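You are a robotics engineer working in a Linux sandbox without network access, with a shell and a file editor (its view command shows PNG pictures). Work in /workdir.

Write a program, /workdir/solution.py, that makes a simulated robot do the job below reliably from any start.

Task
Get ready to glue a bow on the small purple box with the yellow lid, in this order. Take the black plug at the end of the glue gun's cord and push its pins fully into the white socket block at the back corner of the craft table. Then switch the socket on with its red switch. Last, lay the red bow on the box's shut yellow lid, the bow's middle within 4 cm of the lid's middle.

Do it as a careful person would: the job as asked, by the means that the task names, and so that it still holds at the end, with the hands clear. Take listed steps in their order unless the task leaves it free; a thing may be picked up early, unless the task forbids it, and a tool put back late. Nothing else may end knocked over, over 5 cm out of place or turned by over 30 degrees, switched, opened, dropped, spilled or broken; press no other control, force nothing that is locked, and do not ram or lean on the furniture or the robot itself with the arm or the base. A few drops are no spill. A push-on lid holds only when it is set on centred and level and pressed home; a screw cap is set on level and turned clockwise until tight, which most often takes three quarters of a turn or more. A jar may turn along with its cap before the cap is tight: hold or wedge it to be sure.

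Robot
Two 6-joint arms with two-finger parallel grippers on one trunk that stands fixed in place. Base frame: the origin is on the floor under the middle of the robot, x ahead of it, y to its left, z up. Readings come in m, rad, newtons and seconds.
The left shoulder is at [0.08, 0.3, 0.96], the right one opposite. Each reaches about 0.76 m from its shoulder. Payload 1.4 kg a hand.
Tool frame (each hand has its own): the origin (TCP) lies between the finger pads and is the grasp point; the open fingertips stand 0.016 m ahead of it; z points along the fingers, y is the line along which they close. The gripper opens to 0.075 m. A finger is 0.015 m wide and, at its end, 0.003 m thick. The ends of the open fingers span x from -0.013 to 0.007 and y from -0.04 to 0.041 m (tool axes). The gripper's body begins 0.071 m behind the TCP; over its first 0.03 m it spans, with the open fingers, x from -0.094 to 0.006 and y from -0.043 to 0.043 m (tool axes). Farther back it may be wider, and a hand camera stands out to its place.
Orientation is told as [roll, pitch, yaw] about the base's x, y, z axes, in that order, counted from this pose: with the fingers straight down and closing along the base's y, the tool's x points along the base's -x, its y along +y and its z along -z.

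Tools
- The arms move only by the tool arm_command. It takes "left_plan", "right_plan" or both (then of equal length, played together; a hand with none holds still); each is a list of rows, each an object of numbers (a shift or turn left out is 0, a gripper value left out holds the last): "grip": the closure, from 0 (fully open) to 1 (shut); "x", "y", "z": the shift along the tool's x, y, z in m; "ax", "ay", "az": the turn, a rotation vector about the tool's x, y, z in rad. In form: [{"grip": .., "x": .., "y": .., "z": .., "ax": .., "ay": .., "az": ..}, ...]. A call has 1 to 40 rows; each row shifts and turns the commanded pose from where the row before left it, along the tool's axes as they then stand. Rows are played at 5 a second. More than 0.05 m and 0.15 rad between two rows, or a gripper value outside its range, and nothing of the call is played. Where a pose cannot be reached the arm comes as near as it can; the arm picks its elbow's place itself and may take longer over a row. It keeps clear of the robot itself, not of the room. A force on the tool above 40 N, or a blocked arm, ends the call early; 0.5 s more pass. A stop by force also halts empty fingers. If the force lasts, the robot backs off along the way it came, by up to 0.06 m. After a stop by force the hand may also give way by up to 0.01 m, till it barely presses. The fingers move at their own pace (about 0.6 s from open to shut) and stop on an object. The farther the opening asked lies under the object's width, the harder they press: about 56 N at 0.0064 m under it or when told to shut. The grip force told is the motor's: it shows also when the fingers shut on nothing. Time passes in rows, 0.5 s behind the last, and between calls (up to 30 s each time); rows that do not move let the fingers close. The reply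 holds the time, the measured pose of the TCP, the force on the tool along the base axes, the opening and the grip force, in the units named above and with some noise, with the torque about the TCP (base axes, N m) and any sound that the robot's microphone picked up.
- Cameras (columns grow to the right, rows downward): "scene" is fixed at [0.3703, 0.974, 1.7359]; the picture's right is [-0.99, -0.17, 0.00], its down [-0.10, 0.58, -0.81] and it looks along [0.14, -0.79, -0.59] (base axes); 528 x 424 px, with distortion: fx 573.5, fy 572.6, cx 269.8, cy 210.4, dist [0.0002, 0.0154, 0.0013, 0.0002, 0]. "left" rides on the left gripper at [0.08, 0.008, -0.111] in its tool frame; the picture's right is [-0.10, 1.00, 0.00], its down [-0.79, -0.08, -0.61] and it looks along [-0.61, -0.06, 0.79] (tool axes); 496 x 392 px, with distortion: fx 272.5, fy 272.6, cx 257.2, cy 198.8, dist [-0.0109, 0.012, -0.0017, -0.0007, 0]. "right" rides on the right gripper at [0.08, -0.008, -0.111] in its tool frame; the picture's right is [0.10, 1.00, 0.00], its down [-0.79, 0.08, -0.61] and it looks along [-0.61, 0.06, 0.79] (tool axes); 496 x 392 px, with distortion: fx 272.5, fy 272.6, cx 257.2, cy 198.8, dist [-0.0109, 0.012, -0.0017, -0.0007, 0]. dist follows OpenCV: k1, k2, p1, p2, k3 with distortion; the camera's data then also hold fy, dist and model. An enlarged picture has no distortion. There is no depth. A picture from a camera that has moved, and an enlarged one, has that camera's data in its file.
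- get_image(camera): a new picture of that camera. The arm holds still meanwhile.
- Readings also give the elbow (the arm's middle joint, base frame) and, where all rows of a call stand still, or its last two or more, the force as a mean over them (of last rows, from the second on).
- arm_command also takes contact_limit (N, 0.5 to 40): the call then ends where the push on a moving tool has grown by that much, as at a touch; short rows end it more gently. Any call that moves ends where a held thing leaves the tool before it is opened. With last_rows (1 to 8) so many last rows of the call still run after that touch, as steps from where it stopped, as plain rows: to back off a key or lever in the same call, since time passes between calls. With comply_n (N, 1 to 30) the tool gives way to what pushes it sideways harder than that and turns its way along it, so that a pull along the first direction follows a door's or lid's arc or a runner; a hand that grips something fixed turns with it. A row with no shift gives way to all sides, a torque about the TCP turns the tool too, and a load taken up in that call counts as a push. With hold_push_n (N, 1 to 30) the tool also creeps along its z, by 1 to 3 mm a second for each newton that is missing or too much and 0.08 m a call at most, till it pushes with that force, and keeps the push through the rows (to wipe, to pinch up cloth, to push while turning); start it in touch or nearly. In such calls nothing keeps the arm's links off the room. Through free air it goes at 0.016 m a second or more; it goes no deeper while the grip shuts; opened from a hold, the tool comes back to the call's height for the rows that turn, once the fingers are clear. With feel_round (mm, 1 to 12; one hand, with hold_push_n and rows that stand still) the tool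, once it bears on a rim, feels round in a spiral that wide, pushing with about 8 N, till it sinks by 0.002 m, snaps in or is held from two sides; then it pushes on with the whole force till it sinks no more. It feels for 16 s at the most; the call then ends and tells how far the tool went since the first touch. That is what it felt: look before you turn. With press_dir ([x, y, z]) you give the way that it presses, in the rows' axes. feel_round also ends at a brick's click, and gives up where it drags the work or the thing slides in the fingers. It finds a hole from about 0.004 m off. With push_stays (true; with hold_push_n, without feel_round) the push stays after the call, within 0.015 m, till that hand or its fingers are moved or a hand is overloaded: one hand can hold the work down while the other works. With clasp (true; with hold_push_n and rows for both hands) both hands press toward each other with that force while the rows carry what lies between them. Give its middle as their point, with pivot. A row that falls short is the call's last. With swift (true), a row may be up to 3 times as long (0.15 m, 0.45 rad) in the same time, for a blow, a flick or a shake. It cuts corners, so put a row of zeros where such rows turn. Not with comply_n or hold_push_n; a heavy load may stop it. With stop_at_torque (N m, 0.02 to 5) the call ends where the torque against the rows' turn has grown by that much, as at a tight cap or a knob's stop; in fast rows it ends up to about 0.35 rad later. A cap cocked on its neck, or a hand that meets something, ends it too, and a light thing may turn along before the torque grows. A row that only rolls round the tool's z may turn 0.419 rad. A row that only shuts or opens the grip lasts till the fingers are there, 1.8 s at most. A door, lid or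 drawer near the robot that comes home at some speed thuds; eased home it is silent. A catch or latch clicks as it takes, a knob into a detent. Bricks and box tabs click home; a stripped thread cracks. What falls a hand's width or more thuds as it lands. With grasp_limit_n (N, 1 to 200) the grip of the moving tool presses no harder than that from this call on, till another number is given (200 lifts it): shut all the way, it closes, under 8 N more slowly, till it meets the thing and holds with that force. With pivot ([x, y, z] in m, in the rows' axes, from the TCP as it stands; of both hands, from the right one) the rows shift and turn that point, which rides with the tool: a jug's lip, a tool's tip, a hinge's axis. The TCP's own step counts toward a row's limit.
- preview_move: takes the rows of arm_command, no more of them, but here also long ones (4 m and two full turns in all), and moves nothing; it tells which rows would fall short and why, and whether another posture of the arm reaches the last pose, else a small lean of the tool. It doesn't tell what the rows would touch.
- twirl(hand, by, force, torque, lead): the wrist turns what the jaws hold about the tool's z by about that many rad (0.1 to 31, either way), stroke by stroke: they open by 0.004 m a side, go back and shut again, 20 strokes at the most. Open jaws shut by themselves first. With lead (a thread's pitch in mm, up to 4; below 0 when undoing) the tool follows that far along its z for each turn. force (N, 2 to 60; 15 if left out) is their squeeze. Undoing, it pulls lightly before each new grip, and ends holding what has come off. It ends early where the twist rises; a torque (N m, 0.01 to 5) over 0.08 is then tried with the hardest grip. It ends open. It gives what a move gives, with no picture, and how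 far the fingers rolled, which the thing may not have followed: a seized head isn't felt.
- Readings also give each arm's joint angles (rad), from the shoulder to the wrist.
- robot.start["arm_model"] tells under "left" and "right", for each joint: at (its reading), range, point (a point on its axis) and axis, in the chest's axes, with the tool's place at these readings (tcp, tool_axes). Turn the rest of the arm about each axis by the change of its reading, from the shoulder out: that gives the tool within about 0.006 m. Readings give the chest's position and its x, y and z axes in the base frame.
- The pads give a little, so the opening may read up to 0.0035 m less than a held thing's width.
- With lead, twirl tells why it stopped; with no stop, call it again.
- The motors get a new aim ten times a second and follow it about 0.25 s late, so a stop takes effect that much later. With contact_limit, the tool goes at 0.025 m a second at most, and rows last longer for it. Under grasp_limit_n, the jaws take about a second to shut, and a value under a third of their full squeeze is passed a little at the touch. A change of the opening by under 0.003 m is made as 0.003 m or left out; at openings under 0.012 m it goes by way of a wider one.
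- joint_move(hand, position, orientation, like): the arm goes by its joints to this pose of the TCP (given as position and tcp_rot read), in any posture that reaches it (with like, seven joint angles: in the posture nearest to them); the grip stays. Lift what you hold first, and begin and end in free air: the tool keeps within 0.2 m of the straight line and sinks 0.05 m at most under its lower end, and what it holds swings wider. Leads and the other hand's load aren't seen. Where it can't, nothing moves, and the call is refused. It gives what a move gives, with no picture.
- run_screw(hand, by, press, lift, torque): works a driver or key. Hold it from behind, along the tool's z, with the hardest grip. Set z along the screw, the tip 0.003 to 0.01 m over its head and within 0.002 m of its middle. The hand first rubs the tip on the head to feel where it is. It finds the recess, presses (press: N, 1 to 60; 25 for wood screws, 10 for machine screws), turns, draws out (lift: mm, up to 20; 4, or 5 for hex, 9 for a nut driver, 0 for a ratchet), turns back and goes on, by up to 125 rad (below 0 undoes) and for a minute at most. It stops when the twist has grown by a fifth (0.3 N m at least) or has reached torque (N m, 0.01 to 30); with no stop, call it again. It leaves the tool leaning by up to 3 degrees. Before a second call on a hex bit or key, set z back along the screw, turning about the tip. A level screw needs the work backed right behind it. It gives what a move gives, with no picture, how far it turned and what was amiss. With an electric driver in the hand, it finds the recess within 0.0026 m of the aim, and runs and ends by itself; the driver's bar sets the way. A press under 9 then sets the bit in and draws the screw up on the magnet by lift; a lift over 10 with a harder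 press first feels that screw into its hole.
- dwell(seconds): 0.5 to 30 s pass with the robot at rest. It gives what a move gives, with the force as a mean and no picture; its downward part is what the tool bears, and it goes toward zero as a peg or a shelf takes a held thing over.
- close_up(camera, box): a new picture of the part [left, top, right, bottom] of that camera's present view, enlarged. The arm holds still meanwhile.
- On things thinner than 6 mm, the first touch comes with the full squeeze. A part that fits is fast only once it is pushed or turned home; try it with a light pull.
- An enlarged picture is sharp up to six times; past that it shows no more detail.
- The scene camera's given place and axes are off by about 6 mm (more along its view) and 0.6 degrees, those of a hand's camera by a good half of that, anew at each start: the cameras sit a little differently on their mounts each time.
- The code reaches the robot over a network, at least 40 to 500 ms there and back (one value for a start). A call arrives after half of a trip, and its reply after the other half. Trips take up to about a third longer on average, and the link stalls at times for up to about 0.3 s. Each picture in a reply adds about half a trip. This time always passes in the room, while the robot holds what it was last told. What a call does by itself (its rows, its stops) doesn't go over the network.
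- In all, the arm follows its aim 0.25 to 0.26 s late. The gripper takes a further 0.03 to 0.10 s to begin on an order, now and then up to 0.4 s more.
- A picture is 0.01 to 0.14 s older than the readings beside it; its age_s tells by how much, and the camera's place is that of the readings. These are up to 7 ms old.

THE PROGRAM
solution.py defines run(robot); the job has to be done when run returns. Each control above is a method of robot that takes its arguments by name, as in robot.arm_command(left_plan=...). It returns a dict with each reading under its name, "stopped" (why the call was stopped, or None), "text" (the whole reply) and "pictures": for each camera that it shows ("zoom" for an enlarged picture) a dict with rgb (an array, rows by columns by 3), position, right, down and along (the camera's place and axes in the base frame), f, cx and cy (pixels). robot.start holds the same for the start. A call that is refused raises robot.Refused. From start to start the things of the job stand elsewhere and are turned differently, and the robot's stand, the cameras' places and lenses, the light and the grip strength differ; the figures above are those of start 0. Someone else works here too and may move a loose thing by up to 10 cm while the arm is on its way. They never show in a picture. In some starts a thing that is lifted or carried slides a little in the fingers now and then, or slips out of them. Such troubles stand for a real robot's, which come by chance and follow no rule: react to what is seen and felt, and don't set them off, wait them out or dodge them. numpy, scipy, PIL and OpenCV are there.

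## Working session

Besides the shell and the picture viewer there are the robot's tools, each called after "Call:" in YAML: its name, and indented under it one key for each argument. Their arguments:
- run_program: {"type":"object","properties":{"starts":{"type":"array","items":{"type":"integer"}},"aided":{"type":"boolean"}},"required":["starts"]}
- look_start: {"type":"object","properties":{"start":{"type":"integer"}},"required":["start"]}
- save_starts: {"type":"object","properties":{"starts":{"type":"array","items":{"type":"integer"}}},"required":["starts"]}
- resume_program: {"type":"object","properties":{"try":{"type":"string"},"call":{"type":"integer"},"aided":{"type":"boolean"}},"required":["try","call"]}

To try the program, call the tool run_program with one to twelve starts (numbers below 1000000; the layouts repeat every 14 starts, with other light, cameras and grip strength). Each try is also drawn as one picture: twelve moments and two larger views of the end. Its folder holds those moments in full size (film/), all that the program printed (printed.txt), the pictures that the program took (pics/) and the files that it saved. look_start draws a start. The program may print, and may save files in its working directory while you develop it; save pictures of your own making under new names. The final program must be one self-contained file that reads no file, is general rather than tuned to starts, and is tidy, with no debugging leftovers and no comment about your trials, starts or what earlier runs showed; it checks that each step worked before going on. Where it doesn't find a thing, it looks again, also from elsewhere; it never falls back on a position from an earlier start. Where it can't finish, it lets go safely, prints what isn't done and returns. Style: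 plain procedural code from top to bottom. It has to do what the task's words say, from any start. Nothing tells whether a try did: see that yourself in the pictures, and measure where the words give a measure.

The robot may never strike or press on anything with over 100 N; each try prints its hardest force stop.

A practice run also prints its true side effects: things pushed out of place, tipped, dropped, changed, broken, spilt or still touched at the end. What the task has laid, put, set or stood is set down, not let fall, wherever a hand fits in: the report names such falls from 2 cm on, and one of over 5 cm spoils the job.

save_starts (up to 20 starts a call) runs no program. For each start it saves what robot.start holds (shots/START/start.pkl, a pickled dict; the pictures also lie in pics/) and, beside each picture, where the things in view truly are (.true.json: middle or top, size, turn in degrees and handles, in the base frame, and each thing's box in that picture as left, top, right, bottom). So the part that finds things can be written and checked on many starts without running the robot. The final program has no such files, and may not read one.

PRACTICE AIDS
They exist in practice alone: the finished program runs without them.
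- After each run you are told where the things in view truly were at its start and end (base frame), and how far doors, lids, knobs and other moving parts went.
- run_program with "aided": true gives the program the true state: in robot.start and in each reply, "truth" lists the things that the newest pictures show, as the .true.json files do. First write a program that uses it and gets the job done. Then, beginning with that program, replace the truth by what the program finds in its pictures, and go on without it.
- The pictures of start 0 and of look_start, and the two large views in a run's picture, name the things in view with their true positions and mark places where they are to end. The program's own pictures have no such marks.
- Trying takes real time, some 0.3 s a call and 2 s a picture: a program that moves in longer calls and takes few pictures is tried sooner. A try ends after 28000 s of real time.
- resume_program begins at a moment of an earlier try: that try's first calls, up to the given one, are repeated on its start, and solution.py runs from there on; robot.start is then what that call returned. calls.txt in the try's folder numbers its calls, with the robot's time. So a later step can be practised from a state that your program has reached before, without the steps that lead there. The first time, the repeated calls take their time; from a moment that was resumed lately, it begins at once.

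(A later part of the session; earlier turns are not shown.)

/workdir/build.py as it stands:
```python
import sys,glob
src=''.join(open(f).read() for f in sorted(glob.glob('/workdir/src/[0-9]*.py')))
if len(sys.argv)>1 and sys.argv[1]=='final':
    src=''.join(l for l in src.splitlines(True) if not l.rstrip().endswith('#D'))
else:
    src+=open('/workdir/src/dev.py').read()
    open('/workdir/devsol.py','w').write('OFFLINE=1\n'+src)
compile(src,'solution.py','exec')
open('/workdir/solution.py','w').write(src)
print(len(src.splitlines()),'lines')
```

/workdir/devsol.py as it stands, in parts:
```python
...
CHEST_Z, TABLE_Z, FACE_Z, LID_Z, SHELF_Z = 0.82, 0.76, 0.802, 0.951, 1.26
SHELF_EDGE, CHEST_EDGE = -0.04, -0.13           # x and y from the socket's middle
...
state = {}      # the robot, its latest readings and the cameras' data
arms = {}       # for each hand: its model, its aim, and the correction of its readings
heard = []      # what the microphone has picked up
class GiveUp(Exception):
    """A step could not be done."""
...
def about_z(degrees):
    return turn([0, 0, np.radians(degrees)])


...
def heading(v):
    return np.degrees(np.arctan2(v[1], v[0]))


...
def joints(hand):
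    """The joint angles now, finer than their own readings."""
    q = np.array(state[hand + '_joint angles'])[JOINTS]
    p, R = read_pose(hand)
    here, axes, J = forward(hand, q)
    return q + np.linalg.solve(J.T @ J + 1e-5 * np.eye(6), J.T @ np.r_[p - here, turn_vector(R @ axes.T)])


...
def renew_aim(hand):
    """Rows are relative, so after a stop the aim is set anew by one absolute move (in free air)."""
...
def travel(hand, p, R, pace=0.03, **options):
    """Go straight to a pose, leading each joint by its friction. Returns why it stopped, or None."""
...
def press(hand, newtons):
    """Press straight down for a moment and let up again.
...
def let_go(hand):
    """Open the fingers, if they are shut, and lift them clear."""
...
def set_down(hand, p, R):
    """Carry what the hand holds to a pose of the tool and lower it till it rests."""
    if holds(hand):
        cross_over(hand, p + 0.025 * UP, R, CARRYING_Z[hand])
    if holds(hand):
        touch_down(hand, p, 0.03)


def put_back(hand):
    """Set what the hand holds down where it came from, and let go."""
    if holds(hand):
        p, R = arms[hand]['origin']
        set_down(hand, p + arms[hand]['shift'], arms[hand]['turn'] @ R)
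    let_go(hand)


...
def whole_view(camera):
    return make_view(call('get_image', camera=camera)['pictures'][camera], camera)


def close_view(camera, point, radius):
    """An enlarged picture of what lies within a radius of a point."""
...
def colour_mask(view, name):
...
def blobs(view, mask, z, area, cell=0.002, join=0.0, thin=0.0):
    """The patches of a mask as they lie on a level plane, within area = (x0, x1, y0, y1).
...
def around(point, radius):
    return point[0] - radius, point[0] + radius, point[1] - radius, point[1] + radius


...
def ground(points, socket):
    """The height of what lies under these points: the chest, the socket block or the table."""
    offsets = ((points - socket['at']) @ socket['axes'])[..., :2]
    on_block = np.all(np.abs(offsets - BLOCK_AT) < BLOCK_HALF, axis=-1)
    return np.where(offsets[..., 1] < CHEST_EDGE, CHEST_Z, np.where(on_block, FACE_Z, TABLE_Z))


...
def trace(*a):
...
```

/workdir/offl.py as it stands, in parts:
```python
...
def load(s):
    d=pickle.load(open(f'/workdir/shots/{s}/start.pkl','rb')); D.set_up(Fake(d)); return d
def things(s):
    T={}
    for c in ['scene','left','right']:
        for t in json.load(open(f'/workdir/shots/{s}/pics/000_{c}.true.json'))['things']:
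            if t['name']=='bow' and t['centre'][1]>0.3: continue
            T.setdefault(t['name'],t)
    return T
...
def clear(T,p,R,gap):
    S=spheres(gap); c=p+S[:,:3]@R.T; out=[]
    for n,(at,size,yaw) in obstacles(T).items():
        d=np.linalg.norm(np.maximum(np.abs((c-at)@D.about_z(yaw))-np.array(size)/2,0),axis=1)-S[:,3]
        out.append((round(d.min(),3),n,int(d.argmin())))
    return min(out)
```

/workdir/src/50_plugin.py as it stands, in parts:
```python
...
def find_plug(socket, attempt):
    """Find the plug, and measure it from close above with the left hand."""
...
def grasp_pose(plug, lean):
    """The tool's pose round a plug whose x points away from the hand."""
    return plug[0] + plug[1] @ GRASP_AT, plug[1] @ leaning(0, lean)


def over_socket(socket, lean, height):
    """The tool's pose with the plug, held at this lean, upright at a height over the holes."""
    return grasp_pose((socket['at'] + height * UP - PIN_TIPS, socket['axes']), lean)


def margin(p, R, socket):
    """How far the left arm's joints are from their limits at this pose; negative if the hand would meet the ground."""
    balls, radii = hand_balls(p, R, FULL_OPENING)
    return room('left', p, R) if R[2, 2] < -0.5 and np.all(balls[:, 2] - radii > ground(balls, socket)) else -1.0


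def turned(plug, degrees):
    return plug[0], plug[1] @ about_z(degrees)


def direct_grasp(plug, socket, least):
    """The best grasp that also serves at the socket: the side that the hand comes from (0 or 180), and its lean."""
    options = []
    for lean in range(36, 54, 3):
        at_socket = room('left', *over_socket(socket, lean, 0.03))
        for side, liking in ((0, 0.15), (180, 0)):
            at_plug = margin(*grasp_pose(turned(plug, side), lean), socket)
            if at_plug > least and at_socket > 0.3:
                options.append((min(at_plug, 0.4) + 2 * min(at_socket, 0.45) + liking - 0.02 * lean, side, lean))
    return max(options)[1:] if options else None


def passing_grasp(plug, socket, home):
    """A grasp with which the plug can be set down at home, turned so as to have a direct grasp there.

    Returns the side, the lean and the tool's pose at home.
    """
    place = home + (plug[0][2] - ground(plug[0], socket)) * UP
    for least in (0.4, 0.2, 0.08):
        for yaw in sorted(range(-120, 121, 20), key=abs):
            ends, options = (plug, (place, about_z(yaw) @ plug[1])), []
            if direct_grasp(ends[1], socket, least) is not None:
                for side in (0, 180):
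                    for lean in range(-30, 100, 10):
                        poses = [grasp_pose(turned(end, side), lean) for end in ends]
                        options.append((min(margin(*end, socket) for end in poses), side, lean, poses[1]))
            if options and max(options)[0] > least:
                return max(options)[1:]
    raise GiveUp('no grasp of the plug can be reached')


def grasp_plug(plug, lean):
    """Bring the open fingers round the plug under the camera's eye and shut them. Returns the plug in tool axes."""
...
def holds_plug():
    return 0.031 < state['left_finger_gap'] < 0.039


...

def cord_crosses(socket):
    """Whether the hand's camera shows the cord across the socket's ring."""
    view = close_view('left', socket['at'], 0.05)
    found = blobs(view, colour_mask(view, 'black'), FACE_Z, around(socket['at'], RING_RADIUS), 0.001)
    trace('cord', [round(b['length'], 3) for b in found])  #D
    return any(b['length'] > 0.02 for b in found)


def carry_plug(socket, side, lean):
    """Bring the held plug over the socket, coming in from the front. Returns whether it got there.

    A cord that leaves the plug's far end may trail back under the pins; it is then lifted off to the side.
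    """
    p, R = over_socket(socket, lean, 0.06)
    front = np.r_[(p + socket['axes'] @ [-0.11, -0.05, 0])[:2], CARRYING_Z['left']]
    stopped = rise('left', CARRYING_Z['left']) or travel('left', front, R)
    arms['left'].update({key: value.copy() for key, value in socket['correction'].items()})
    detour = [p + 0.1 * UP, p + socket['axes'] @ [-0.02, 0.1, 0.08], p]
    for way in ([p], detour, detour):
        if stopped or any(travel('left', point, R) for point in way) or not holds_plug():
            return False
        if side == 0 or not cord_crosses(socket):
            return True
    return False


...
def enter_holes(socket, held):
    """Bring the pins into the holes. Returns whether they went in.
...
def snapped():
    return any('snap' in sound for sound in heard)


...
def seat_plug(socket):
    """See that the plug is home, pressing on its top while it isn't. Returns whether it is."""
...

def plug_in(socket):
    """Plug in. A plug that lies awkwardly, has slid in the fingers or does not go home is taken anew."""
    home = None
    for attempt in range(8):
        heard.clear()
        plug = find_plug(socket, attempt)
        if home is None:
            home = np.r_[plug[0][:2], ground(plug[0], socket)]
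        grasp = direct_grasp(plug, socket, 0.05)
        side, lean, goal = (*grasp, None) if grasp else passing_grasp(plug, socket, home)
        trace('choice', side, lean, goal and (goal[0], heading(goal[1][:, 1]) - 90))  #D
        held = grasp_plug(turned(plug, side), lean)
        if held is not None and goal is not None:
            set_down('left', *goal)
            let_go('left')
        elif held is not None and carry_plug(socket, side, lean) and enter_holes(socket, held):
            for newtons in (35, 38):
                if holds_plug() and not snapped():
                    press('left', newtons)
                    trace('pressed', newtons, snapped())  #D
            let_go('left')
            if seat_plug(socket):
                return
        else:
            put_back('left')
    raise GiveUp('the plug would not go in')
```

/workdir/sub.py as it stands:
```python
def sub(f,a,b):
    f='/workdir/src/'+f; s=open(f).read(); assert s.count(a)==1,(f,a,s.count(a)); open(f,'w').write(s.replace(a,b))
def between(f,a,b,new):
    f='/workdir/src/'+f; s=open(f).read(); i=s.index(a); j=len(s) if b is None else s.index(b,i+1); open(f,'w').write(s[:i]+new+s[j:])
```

```bash
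cd /workdir && cat > /tmp/t5.py <<'E'
from sub import sub, between
sub('50_plugin.py','''def direct_grasp(plug, socket, least):
    """The best grasp that also serves at the socket: the side that the hand comes from (0 or 180), and its lean."""''',
'''def direct_grasp(plug, socket, sides, least):
    """The best grasp that also serves at the socket: the side that the hand comes from, and its lean.

    The side is 0 from the cord's end and 180 from the other.
    """''')
sub('50_plugin.py','''        for side, liking in ((0, 0.15), (180, 0)):
            at_plug = margin(*grasp_pose(turned(plug, side), lean), socket)
            if at_plug > least and at_socket > 0.3:
                options.append((min(at_plug, 0.4) + 2 * min(at_socket, 0.45) + liking - 0.02 * lean, side, lean))
''','''        for side in sides:
            at_plug = margin(*grasp_pose(turned(plug, side), lean), socket)
            if at_plug > least and at_socket > 0.3:
                merit = min(at_plug, 0.4) + 2 * min(at_socket, 0.45) + 0.15 * (side == 0) - 0.02 * lean
                options.append((merit, side, lean))
''')
sub('50_plugin.py','def passing_grasp(plug, socket, home):','def passing_grasp(plug, socket, sides, home):')
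sub('50_plugin.py','direct_grasp(ends[1], socket, least)','direct_grasp(ends[1], socket, sides, least)')
sub('50_plugin.py','range(-120, 121, 20)','range(-160, 161, 20)')
between('50_plugin.py','def cord_crosses(','def carry_plug(','''def cord_crosses(socket):
    """Whether the hand's camera shows the cord across the socket's face."""
    view = close_view('left', socket['at'], 0.055)
    found = blobs(view, colour_mask(view, 'black'), FACE_Z, around(socket['at'], 0.036), 0.001)
    trace('cord', [round(float(b['length']), 3) for b in found])  #D
    return any(b['length'] > 0.015 for b in found)


''')
between('50_plugin.py','def plug_in(',None,'''def push_home(socket, held):
    """Put the held plug in and press it home. Returns whether it is home; the hand is empty either way."""
    if not enter_holes(socket, held):
        put_back('left')
        return False
    for newtons in (35, 38):
        if holds_plug() and not snapped():
            press('left', newtons)
            trace('pressed', newtons, snapped())  #D
    let_go('left')
    return seat_plug(socket)


def plug_in(socket):
    """Plug in. A plug that lies awkwardly, has slid in the fingers or does not go home is taken anew."""
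    home, sides = None, (0, 180)
    for attempt in range(8):
        heard.clear()
        plug = find_plug(socket, attempt)
        if home is None:
            home = np.r_[plug[0][:2], ground(plug[0], socket)]
        grasp = direct_grasp(plug, socket, sides, 0.05)
        side, lean, goal = (*grasp, None) if grasp else passing_grasp(plug, socket, sides, home)
        trace('choice', side, lean, goal and (goal[0], heading(goal[1][:, 1]) - 90))  #D
        held = grasp_plug(turned(plug, side), lean)
        if held is not None and goal is not None:
            set_down('left', *goal)
            let_go('left')
        elif held is None or not carry_plug(socket, lean):
            put_back('left')
        elif side == 180 and not clear_cord(socket, lean):
            put_back('left')
            sides = (0,)
        elif push_home(socket, held):
            return
    raise GiveUp('the plug would not go in')


''')
E
cat > /tmp/pass.py <<'E'
from offl import *
import time
for s in range(14):
    load(s); T=things(s); sx,sy=T['table socket']['centre'][:2]; D.state['shelf_x']=sx-0.04
    socket=dict(at=np.array([sx,sy,D.FACE_Z]),axes=np.eye(3))
    P=T['glue gun plug']; home=np.r_[P['centre'][:2],.82]
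    out=[]
    for plug in ((home+[0,0,.031],D.about_z(P['yaw']+90)),(socket['at']+[0,0,.016],D.about_z(180))):
        t=time.time(); g=D.direct_grasp(plug,socket,(0,),.05)
        if g is None:
            try: side,lean,goal=D.passing_grasp(plug,socket,(0,),home); g=('pass',side,lean,round(D.heading(goal[1][:,1])-90))
            except D.GiveUp: g='NONE'
        out+=[g,round(time.time()-t)]
    print(s,D.direct_grasp((home+[0,0,.031],D.about_z(P['yaw']+90)),socket,(0,180),.05),out)
E
cp -r src /tmp/src_bak; PYTHONPATH=.:$PYTHONPATH python3 /tmp/t5.py && python3 build.py && PYTHONPATH=.:$PYTHONPATH python3 /tmp/pass.py
```

```text
1488 lines
0 (0, 42) [(0, 42), 0, 'NONE', 5]
1 (0, 42) [(0, 42), 0, 'NONE', 6]
2 (180, 36) [('pass', 180, 0, -138), 2, ('pass', 180, 30, 60), 4]
3 (0, 36) [(0, 36), 0, ('pass', 180, 30, 60), 4]
4 (180, 45) [('pass', 180, 10, -116), 3, 'NONE', 6]
5 (0, 36) [(0, 36), 0, ('pass', 180, 30, 60), 4]
6 (0, 36) [(0, 36), 0, ('pass', 180, 20, 60), 2]
7 (180, 42) [('pass', 0, 10, -96), 3, 'NONE', 7]
8 (0, 42) [(0, 42), 0, ('pass', 180, 40, 60), 4]
9 (180, 36) [('pass', 180, 10, -116), 2, ('pass', 180, 30, -120), 3]
10 (0, 36) [(0, 36), 0, 'NONE', 6]
11 (180, 36) ['NONE', 5, 'NONE', 6]
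12 (0, 36) [(0, 36), 0, 'NONE', 6]
13 (0, 36) [(0, 36), 0, ('pass', 180, 20, -120), 3]
```

```bash
cd /workdir && cp src/50_plugin.py /tmp/50_sides.py && cp /tmp/src_bak/50_plugin.py src/50_plugin.py && cat > /tmp/t6.py <<'E'
from sub import sub, between
between('50_plugin.py','def cord_crosses(','def carry_plug(','''def cord_crosses(socket):
    """Whether the hand's camera shows the cord across the socket's face."""
    view = close_view('left', socket['at'], 0.055)
    found = blobs(view, colour_mask(view, 'black'), FACE_Z, around(socket['at'], 0.036), 0.001)
    trace('cord', [round(float(b['length']), 3) for b in found])  #D
    return any(b['length'] > 0.015 for b in found)


''')
E
PYTHONPATH=.:$PYTHONPATH python3 /tmp/t6.py; sed -n 184,187p runs/029_start201/calls.txt; python3 resume.py 029_start201 77 <<'E'
state['shelf_x'] = socket['at'][0] + SHELF_EDGE
arms['left'].update(aim=joints('left'), aim_known=False); renew_aim('left')
lean = 36
p, R = over_socket(socket, lean, 0.06)
Ry = about_z(40) @ R
cord_crosses(socket)
for k in range(2):
    travel('left', p + [0, 0, 0.1], R); travel('left', p + [0, .05, 0.1], Ry); travel('left', p + [0, .05, -0.03], Ry); whole_view('scene')
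    travel('left', p + [0, 0, -0.03], R); cord_crosses(socket)
    travel('left', p, R); cord_crosses(socket)
whole_view('scene')
E
```

```text
184 303.5 s arm_command
185 305.6 s arm_command
186 306.1 s close_up
187 308.8 s arm_command
1474 linesTraceback (most recent call last):
  File "/workdir/resume.py", line 13, in <module>
    j=json.load(open(f'runs/{run}/pics/000_{c}.json')); im=cv2.imread(f'runs/{run}/pics/000_{c}.png')
                ~~~~^^^^^^^^^^^^^^^^^^^^^^^^^^^^^^^^^
FileNotFoundError: [Errno 2] No such file or directory: 'runs/029_start201/pics/000_left.json'
```

Call:
resume_program:
  try: "runs/029_start201"
  call: 186
  aided: true

```text
start 201: the program crashed; ended at 306 s after 0 calls; force stops 0; side effects: glue gun plug is still touched; picture: runs/030_start201/film.png
truly, at the start (base frame, m): glue gun plug middle [0.445, 0.138, 0.841], turned 163.0 degrees; table socket middle [0.63, 0.35, 0.791], turned -90.0 degrees; socket switch middle [0.63, 0.282, 0.803], turned to -11.0 degrees (shut -11.0, open 11.0); bow middle [0.51, -0.214, 0.825], turned 48.0 degrees; keepsake box middle [0.438, -0.476, 0.882], turned -108.0 degrees; ink pad middle [0.365, -0.2, 0.827], turned -93.0 degrees; stick-on gem middle [0.495, -0.13, 0.825], turned -90.0 degrees; glue gun cord middle [0.27, 0.37, 0.769]; dial middle [0.67, -0.23, 0.868], turned to 0.0 degrees (shut 0.0, open 355.0); kitchen timer middle [0.67, -0.23, 0.837], turned -90.0 degrees; hot glue stick middle [0.49, 0.47, 0.867], slid to 0.0 (shut 0.0, open 0.049); keepsake box drawer middle [0.421, -0.47, 0.842], slid to 0.0 (shut 0.0, open 0.095); backing card middle [0.495, -0.107, 0.82], turned -90.0 degrees; keepsake box lid middle [0.434, -0.475, 0.948],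 turned to -0.0 degrees (shut 0.0, open 110.0); top craft chest drawer middle [0.452, -0.18, 0.697], slid to 0.0 (shut 0.0, open 0.353); stick-on gem middle [0.495, -0.085, 0.825], turned -90.0 degrees
truly, at the end (base frame, m): glue gun plug middle [0.622, 0.347, 0.875], turned 89.0 degrees; table socket middle [0.63, 0.35, 0.791], turned -90.0 degrees; socket switch middle [0.63, 0.282, 0.803], turned to -11.0 degrees (shut -11.0, open 11.0); bow middle [0.51, -0.214, 0.825], turned 48.0 degrees; keepsake box middle [0.438, -0.476, 0.882], turned -108.0 degrees; hot glue stick middle [0.49, 0.47, 0.867], slid to 0.0 (shut 0.0, open 0.049); keepsake box lid middle [0.434, -0.475, 0.948], turned to -0.0 degrees (shut 0.0, open 110.0); bead jar lid middle [0.67, 0.12, 0.909], turned -90.0 degrees; glue gun middle [0.49, 0.554, 0.815], turned 90.0 degrees; bead jar middle [0.67, 0.12, 0.866], turned -90.0 degrees; bow middle [0.666, 0.58, 0.765], turned -81.0 degrees; keepsake box drawer middle [0.421, -0.47, 0.842], slid to 0.0 (shut 0.0, open 0.095); glue gun cord middle [0.356, 0.392, 0.776]; ink pad middle [0.365, -0.2, 0.827], turned -93.0 degrees; small spray bottle trigger middle [0.67, 0.031, 1.0], turned to -0.0 degrees (shut 0.0, open 20.0); rubber stamp middle [0.37, -0.1, 0.851], turned -82.0 degrees
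truly, parts that move: socket switch turns from -11 (shut) to 11 (open) degrees: -11 at the start, -11 to -11 on the way, -11 at the end; dial turns from 0 (shut) to 355 (open) degrees: 0 at the start, 0 to 0 on the way, 0 at the end; hot glue stick slides from 0 (shut) to 49 (open) mm: 0 at the start, 0 to 0 on the way, 0 at the end; keepsake box drawer slides from 0 (shut) to 95 (open) mm: 0 at the start, 0 to 0 on the way, 0 at the end; keepsake box lid turns from 0 (shut) to 110 (open) degrees: -0 at the start, -0 to -0 on the way, -0 at the end; top craft chest drawer slides from 0 (shut) to 353 (open) mm: 0 at the start, 0 to 0 on the way, 0 at the end; small spray bottle trigger turns from 0 (shut) to 20 (open) degrees: -0 at the start, -0 to -0 on the way, -0 at the end
Traceback (most recent call last):
  File "solution.py", line 1378, in run
    set_up(robot)
    ~~~~~~^^^^^^^
  File "solution.py", line 99, in set_up
    t, axes = camera_pose(robot.start['pictures'][hand])
                          ~~~~~~~~~~~~~~~~~~~~~~~^^^^^^
KeyError: 'left'
```

```bash
cd /workdir; ls; ls src; wc -l src/*
```

```text
an1.py
an2.py
an3.py
an4.py
body.py
build.py
cal.py
ctl.py
devlib.py
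devlib2.py
devsol.py
faults.py
feas.py
final_v1.py
kin.py
mkfault.sh
model.py
mont.py
mount0.py
mount1.py
mount2.py
offl.py
pics
pr.sh
resume.py
runs
shelf0.py
shots
solution.py
src
start0
sub.py
summ.py
tab.py
00_head.py
10_arms.py
20_pics.py
30_socket.py
40_plug.py
50_plugin.py
60_switch.py
70_bow.py
90_run.py
dev.py
   81 src/00_head.py
  261 src/10_arms.py
  171 src/20_pics.py
  121 src/30_socket.py
  155 src/40_plug.py
  304 src/50_plugin.py
   33 src/60_switch.py
  249 src/70_bow.py
   30 src/90_run.py
   69 src/dev.py
 1474 total
```

```bash
cd /workdir; cat src/00*.py src/10*.py
```

```text
"""Plug in the glue gun, switch the socket on, and lay the red bow on the yellow lid.

The left hand does the plug and the switch, the right hand the bow. The readings
of a hand are some degrees and millimetres off, so every fine step is steered by
the hand's own camera, against things of known shape.
"""
import cv2
import numpy as np
from scipy.ndimage import map_coordinates
from scipy.optimize import least_squares
from scipy.spatial.transform import Rotation

# Furniture and things (m).
CHEST_Z, TABLE_Z, FACE_Z, LID_Z, SHELF_Z = 0.82, 0.76, 0.802, 0.951, 1.26
SHELF_EDGE, CHEST_EDGE = -0.04, -0.13           # x and y from the socket's middle
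BLOCK_AT, BLOCK_HALF = np.array([0, -0.026]), np.array([0.042, 0.068])
RING_RADIUS, HOLE_RADIUS, PIN_OFFSET = 0.02475, 0.003, 0.0095
ROCKER_AT = np.array([0, -0.068, 0])            # from the socket's middle; +x is its ON end
ROCKER_LENGTH = 0.036
PLUG_HALF, PLUG_ROUND = np.array([0.01965, 0.01765, 0.01165]), 0.006
PIN_TIPS = np.array([0, 0, -0.031])             # plug axes: the cord leaves along -x, the pins point along -z
PIN_RADIUS, SLEEVE_RADIUS, SLEEVE_END = 0.0024, 0.0053, -0.032
LID_HALF, LID_THICKNESS = np.array([0.1, 0.07]), 0.006
BOW_HEIGHT = 0.007                              # of the middle of its loops
BOW_Z = CHEST_Z + BOW_HEIGHT

# The arms.
JOINTS = [0, 1, 3, 4, 5, 6]
STIFFNESS = np.array([80.0, 80, 80, 10, 10, 10])            # N m per rad that a joint lags its aim
FRICTION = np.array([3.0, 17, 11, 9, 5, 5]) / 1000          # lag at which a joint begins to move (rad)
FINGERS_DOWN = np.diag([-1.0, 1, -1])
FULL_OPENING = 0.075
CARRYING_Z = {'left': 0.915, 'right': 1.02}
FINGERTIP = np.array([0.002, 0, 0.016])                     # tool axes
FINGER_OUTLINE = np.array([(-27.7, 0, -15), (-8.1, 0, 12), (4.9, 0, 16),    # as its camera sees it; y from the pad
                           (4.9, 3.6, 16), (4.4, 7.1, -4), (6, 12.3, -25)]) / 1000
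WRIST, WRIST_RADIUS = np.array([-0.086, 0, -0.165]), 0.1     # the wrist's motor, with room to spare
BODY_BALLS = [(0.09, 0, -0.118, 0.025), (-0.045, 0, -0.14, 0.04), (-0.07, 0, -0.21, 0.06),  # places and radii
              *[(x, y, -0.093, 0.008) for x in (0, -0.044, -0.088) for y in (0.036, -0.036)]]
FINGER_BALLS = [(-0.003, 0, 0.008, 0.005), (-0.035, 0.006, -0.025, 0.008), (0, 0.006, -0.025, 0.008),
                *[(x, 0.019, -0.06, 0.008) for x in (0, -0.044, -0.088)]]                   # y from the pad
UP = np.array([0.0, 0, 1])

state = {}      # the robot, its latest readings and the cameras' data
arms = {}       # for each hand: its model, its aim, and the correction of its readings
heard = []      # what the microphone has picked up


class GiveUp(Exception):
    """A step could not be done."""


def unit(v):
    return v / np.linalg.norm(v, axis=-1, keepdims=True)


def turn(vector):
    return Rotation.from_rotvec(vector).as_matrix()


def turn_vector(matrix):
    return Rotation.from_matrix(matrix).as_rotvec()


def about_z(degrees):
    return turn([0, 0, np.radians(degrees)])


def about_y(degrees):
    return turn([0, np.radians(degrees), 0])


def heading(v):
    return np.degrees(np.arctan2(v[1], v[0]))


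def leaning(azimuth, lean):
    """Tool axes with the fingers leaning from straight down toward an azimuth (degrees)."""
    return about_z(azimuth) @ about_y(-lean) @ FINGERS_DOWN


# ---------------------------------------------------------------- arms

def call(name, **arguments):
    reply = getattr(state['robot'], name)(**arguments)
    state.update(reply)
    heard.extend(line for line in reply['text'].splitlines() if line.startswith('heard'))
    return reply


def set_up(robot):
    state.update(robot.start, robot=robot, cameras=robot.start['pictures'], shelf_x=0.5)
    chest = np.array(robot.start['chest position'])
    for hand in ('left', 'right'):
        model = robot.start['arm_model'][hand]
        limits = np.array(model['range'])[JOINTS] + [0.04, -0.04]
        limits[2, 0] = 0.45                     # the elbow stays bent
        p, R = read_pose(hand)
        t, axes = camera_pose(robot.start['pictures'][hand])
        arms[hand] = dict(at=np.array(model['at'])[JOINTS], limits=limits,
                          points=np.array(model['point'])[JOINTS] + chest,
                          axes=unit(np.array(model['axis'])[JOINTS]),
                          tcp=np.array(model['tcp']) + chest,
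                          tool=Rotation.from_matrix(np.array(model['tool_axes']).T).as_matrix(),
                          lens=R.T @ (t - p), lens_axes=axes @ R,
                          turn=np.eye(3), shift=np.zeros(3), aim_known=False)
        arms[hand]['aim'] = joints(hand)


def read_pose(hand):
    R = Rotation.from_euler('xyz', state[hand + '_tcp_rot']).as_matrix() @ FINGERS_DOWN
    return np.array(state[hand + '_position']), R


def pose(hand):
    """The tool's pose, with what the camera has shown of the readings' error put right."""
    p, R = read_pose(hand)
    return p + arms[hand]['shift'], arms[hand]['turn'] @ R


def forward(hand, q):
    """The pose read at these joint angles, and its Jacobian."""
    arm = arms[hand]
    R, t, points, axes = np.eye(3), np.zeros(3), [], []
    for point, axis, step in zip(arm['points'], arm['axes'], turn(arm['axes'] * (q - arm['at'])[:, None])):
        points.append(R @ point + t)
        axes.append(R @ axis)
        t, R = R @ (point - step @ point) + t, R @ step
    p = R @ arm['tcp'] + t
    return p, R @ arm['tool'], np.vstack([np.cross(axes, p - np.array(points)).T, np.transpose(axes)])


def inverse(hand, p, R, q):
    """Joint angles, from q on, that come nearest to reading this pose, and whether they get there."""
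    low, high = arms[hand]['limits'].T
    for _ in range(40):
        here, axes, J = forward(hand, q)
        error = np.r_[p - here, turn_vector(R @ axes.T)]
        miss = np.linalg.norm(error)
        if miss < 1e-5:
            break
        J[3:], error[3:] = 0.2 * J[3:], 0.2 * error[3:]
        step = np.linalg.solve(J.T @ J + 1e-5 * np.eye(6), J.T @ error)
        J[:, ((q <= low) & (step < 0)) | ((q >= high) & (step > 0))] = 0
        step = np.linalg.solve(J.T @ J + 1e-5 * np.eye(6), J.T @ error)
        q = np.clip(q + step / max(1, np.abs(step).max() / 0.3), low, high)
        if np.abs(step).max() < 1e-6:
            break
    return q, miss < 0.001


def joints(hand):
    """The joint angles now, finer than their own readings."""
    q = np.array(state[hand + '_joint angles'])[JOINTS]
    p, R = read_pose(hand)
    here, axes, J = forward(hand, q)
    return q + np.linalg.solve(J.T @ J + 1e-5 * np.eye(6), J.T @ np.r_[p - here, turn_vector(R @ axes.T)])


def solve(hand, p, R, q):
    return inverse(hand, p - arms[hand]['shift'], arms[hand]['turn'].T @ R, q)


def under_shelf(hand, q):
    """Whether the wrist's motor, which does not roll with the tool, comes too near the shelf at these joint angles."""
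    p, R, _ = forward(hand, np.r_[q[:5], 0])
    x, _, z = p + R @ WRIST
    return np.hypot(max(state['shelf_x'] - x, 0), max(SHELF_Z - z, 0)) < WRIST_RADIUS


def clear_of_shelf(hand, p, R, q):
    """Joint angles, from q on, for this pose, with the tool leaning as far as the shelf makes needful."""
    for lean in range(0, 50, 2):
        q = solve(hand, p, about_y(-lean) @ R, q)[0]
        if not under_shelf(hand, q):
            break
    return q


def hand_balls(p, R, opening):
    """The middles and radii of balls that make up a hand at this pose."""
    balls = np.array(BODY_BALLS + [(x, side * (y + opening / 2), z, radius)
                                   for x, y, z, radius in FINGER_BALLS for side in (1, -1)])
    return p + balls[:, :3] @ R.T, balls[:, 3]


def room(hand, p, R):
    """How far the joints are from their limits at this pose (rad); negative out of reach."""
    q, reached = solve(hand, p, R, np.array([0, 0.7, 1.4, 0.6, 1.57, 0]))
    low, high = arms[hand]['limits'].T
    return np.minimum(q - low, high - q).min() if reached and not under_shelf(hand, q) else -1.0


def rows_between(hand, start, end):
    """The rows that take the aim from one set of joint angles to another."""
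    (p, R, _), (there, axes, _) = forward(hand, start), forward(hand, end)
    values = np.r_[R.T @ (there - p), turn_vector(R.T @ axes)]
    if np.linalg.norm(values[:3]) < 0.046 and np.linalg.norm(values[3:]) < 0.135:
        return [dict(zip(('x', 'y', 'z', 'ax', 'ay', 'az'), values.tolist()))]
    middle = (start + end) / 2
    return rows_between(hand, start, middle) + rows_between(hand, middle, end)


def send(hand, aims, **options):
    """Play a list of joint aims, a row each or more. Returns why it stopped, or None."""
    arm = arms[hand]
    rows = [row for start, end in zip([arm['aim']] + aims, aims) for row in rows_between(hand, start, end)]
    for first in range(0, len(rows), 40):
        stopped = call('arm_command', **{hand + '_plan': rows[first:first + 40]}, **options)['stopped']
        if stopped:
            trace('stop', hand, stopped)  #D
            arm.update(aim=joints(hand), aim_known=False)
            return stopped
    arm['aim'] = aims[-1]
    return None


def renew_aim(hand):
    """Rows are relative, so after a stop the aim is set anew by one absolute move (in free air)."""
    arm = arms[hand]
    if not arm['aim_known']:
        p, R, _ = forward(hand, arm['aim'])
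        try:
            call('joint_move', hand=hand, position=p.tolist(),
                 orientation=Rotation.from_matrix(R @ FINGERS_DOWN).as_euler('xyz').tolist())
            arm['aim_known'] = not state['stopped']
        except state['robot'].Refused as refusal:
            print('the aim was not renewed:', refusal)


def travel(hand, p, R, pace=0.03, **options):
    """Go straight to a pose, leading each joint by its friction. Returns why it stopped, or None."""
    here, axes = pose(hand)
    swing = turn_vector(R @ axes.T)
    count = int(max(np.linalg.norm(p - here), 0.3 * np.linalg.norm(swing)) / pace) + 1
    q = joints(hand)
    lead, aims = np.clip(arms[hand]['aim'] - q, -FRICTION, FRICTION), []
    for s in np.arange(1, count + 1) / count:
        last, q = q, clear_of_shelf(hand, here + s * (p - here), turn(s * swing) @ axes, q)
        lead = np.clip(lead + q - last, -FRICTION, FRICTION)
        aims.append(q + lead)
    return send(hand, aims + aims[-1:], **options)


def nudge(hand, shift, swing=(0, 0, 0)):
    """Move the aim a little, with no more joint travel than is needed."""
    arm = arms[hand]
    weights = 1 / np.array([0.001] * 3 + [0.008] * 3)
    J = forward(hand, joints(hand))[2] * weights[:, None]
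    step = np.linalg.solve(J.T @ J + np.eye(6) / 0.03 ** 2, J.T @ (np.r_[shift, swing] * weights))
    return send(hand, [arm['aim'] + step] * 2)


def press(hand, newtons):
    """Press straight down for a moment and let up again.

    The joints are soft, the wrist most of all, so each is aimed past its place
    by just the torque that it has to bear; else the tool would skate forward.
    """
    q = joints(hand)
    load = -forward(hand, q)[2][2] * newtons / STIFFNESS
    ramp = np.linspace(0, 1, 4 + newtons // 10)
    return send(hand, [q + s * load for s in np.r_[ramp[1:], 1, 1, ramp[-2::-1], 0]])


def touch_down(hand, p, lowest):
    """Lower the tool toward p in small steps till it meets something. False if it sinks to lowest under p.

    The aim has to go some centimetres on, or the joints' friction would pass for a touch.
    """
    heights, sounds = [pose(hand)[0][2]], len(heard)
    while heights[-1] > p[2] - lowest and len(heights) < 30:
        if nudge(hand, np.r_[0.3 * (p - pose(hand)[0])[:2], -0.004]) or len(heard) > sounds:
            return True
        heights.append(pose(hand)[0][2])
        if len(heights) > 6 and heights[-7] - heights[-1] < 0.003:
            trace('down', (np.array(heights) - p[2]) * 1000)  #D
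            nudge(hand, 0.016 * UP)
            return True
    return False


def grip(hand, opening, **options):
    call('arm_command', **{hand + '_plan': [{'grip': 1 - opening / FULL_OPENING}]}, **options)
    if state['stopped']:
        arms[hand].update(aim=joints(hand), aim_known=False)
    return state[hand + '_finger_gap']


def rise(hand, z):
    p, R = pose(hand)
    return travel(hand, np.r_[p[:2], z], R) if p[2] < z - 0.01 else None


def cross_over(hand, p, R, z):
    """Go to a pose by way of a height that is clear of the things between."""
    stopped = rise(hand, z) or travel(hand, np.r_[p[:2], max(p[2], z)], R)
    if not stopped:
        renew_aim(hand)
    return stopped or (travel(hand, p, R) if p[2] < z - 0.002 else None)


def take_hold(hand, **options):
    """Shut the fingers on a thing, and note where it came from."""
    arms[hand]['origin'] = read_pose(hand)
    grip(hand, 0, **options)


def holds(hand):
    return state[hand + '_finger_force'] > 5 and state[hand + '_finger_gap'] > 0.004


def let_go(hand):
    """Open the fingers, if they are shut, and lift them clear."""
    if state[hand + '_finger_gap'] < 0.042:
        grip(hand, state[hand + '_finger_gap'] + 0.025)
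    p, R = pose(hand)
    travel(hand, p + 0.06 * UP, R, pace=0.015)
    renew_aim(hand)


def set_down(hand, p, R):
    """Carry what the hand holds to a pose of the tool and lower it till it rests."""
    if holds(hand):
        cross_over(hand, p + 0.025 * UP, R, CARRYING_Z[hand])
    if holds(hand):
        touch_down(hand, p, 0.03)


def put_back(hand):
    """Set what the hand holds down where it came from, and let go."""
    if holds(hand):
        p, R = arms[hand]['origin']
        set_down(hand, p + arms[hand]['shift'], arms[hand]['turn'] @ R)
    let_go(hand)


def park(hand):
    rise(hand, min(pose(hand)[0][2] + 0.06, 1.0))
    cross_over(hand, np.array([0.33, 0.36 if hand == 'left' else -0.36, 1.07]), leaning(0, 25), 1.0)
```

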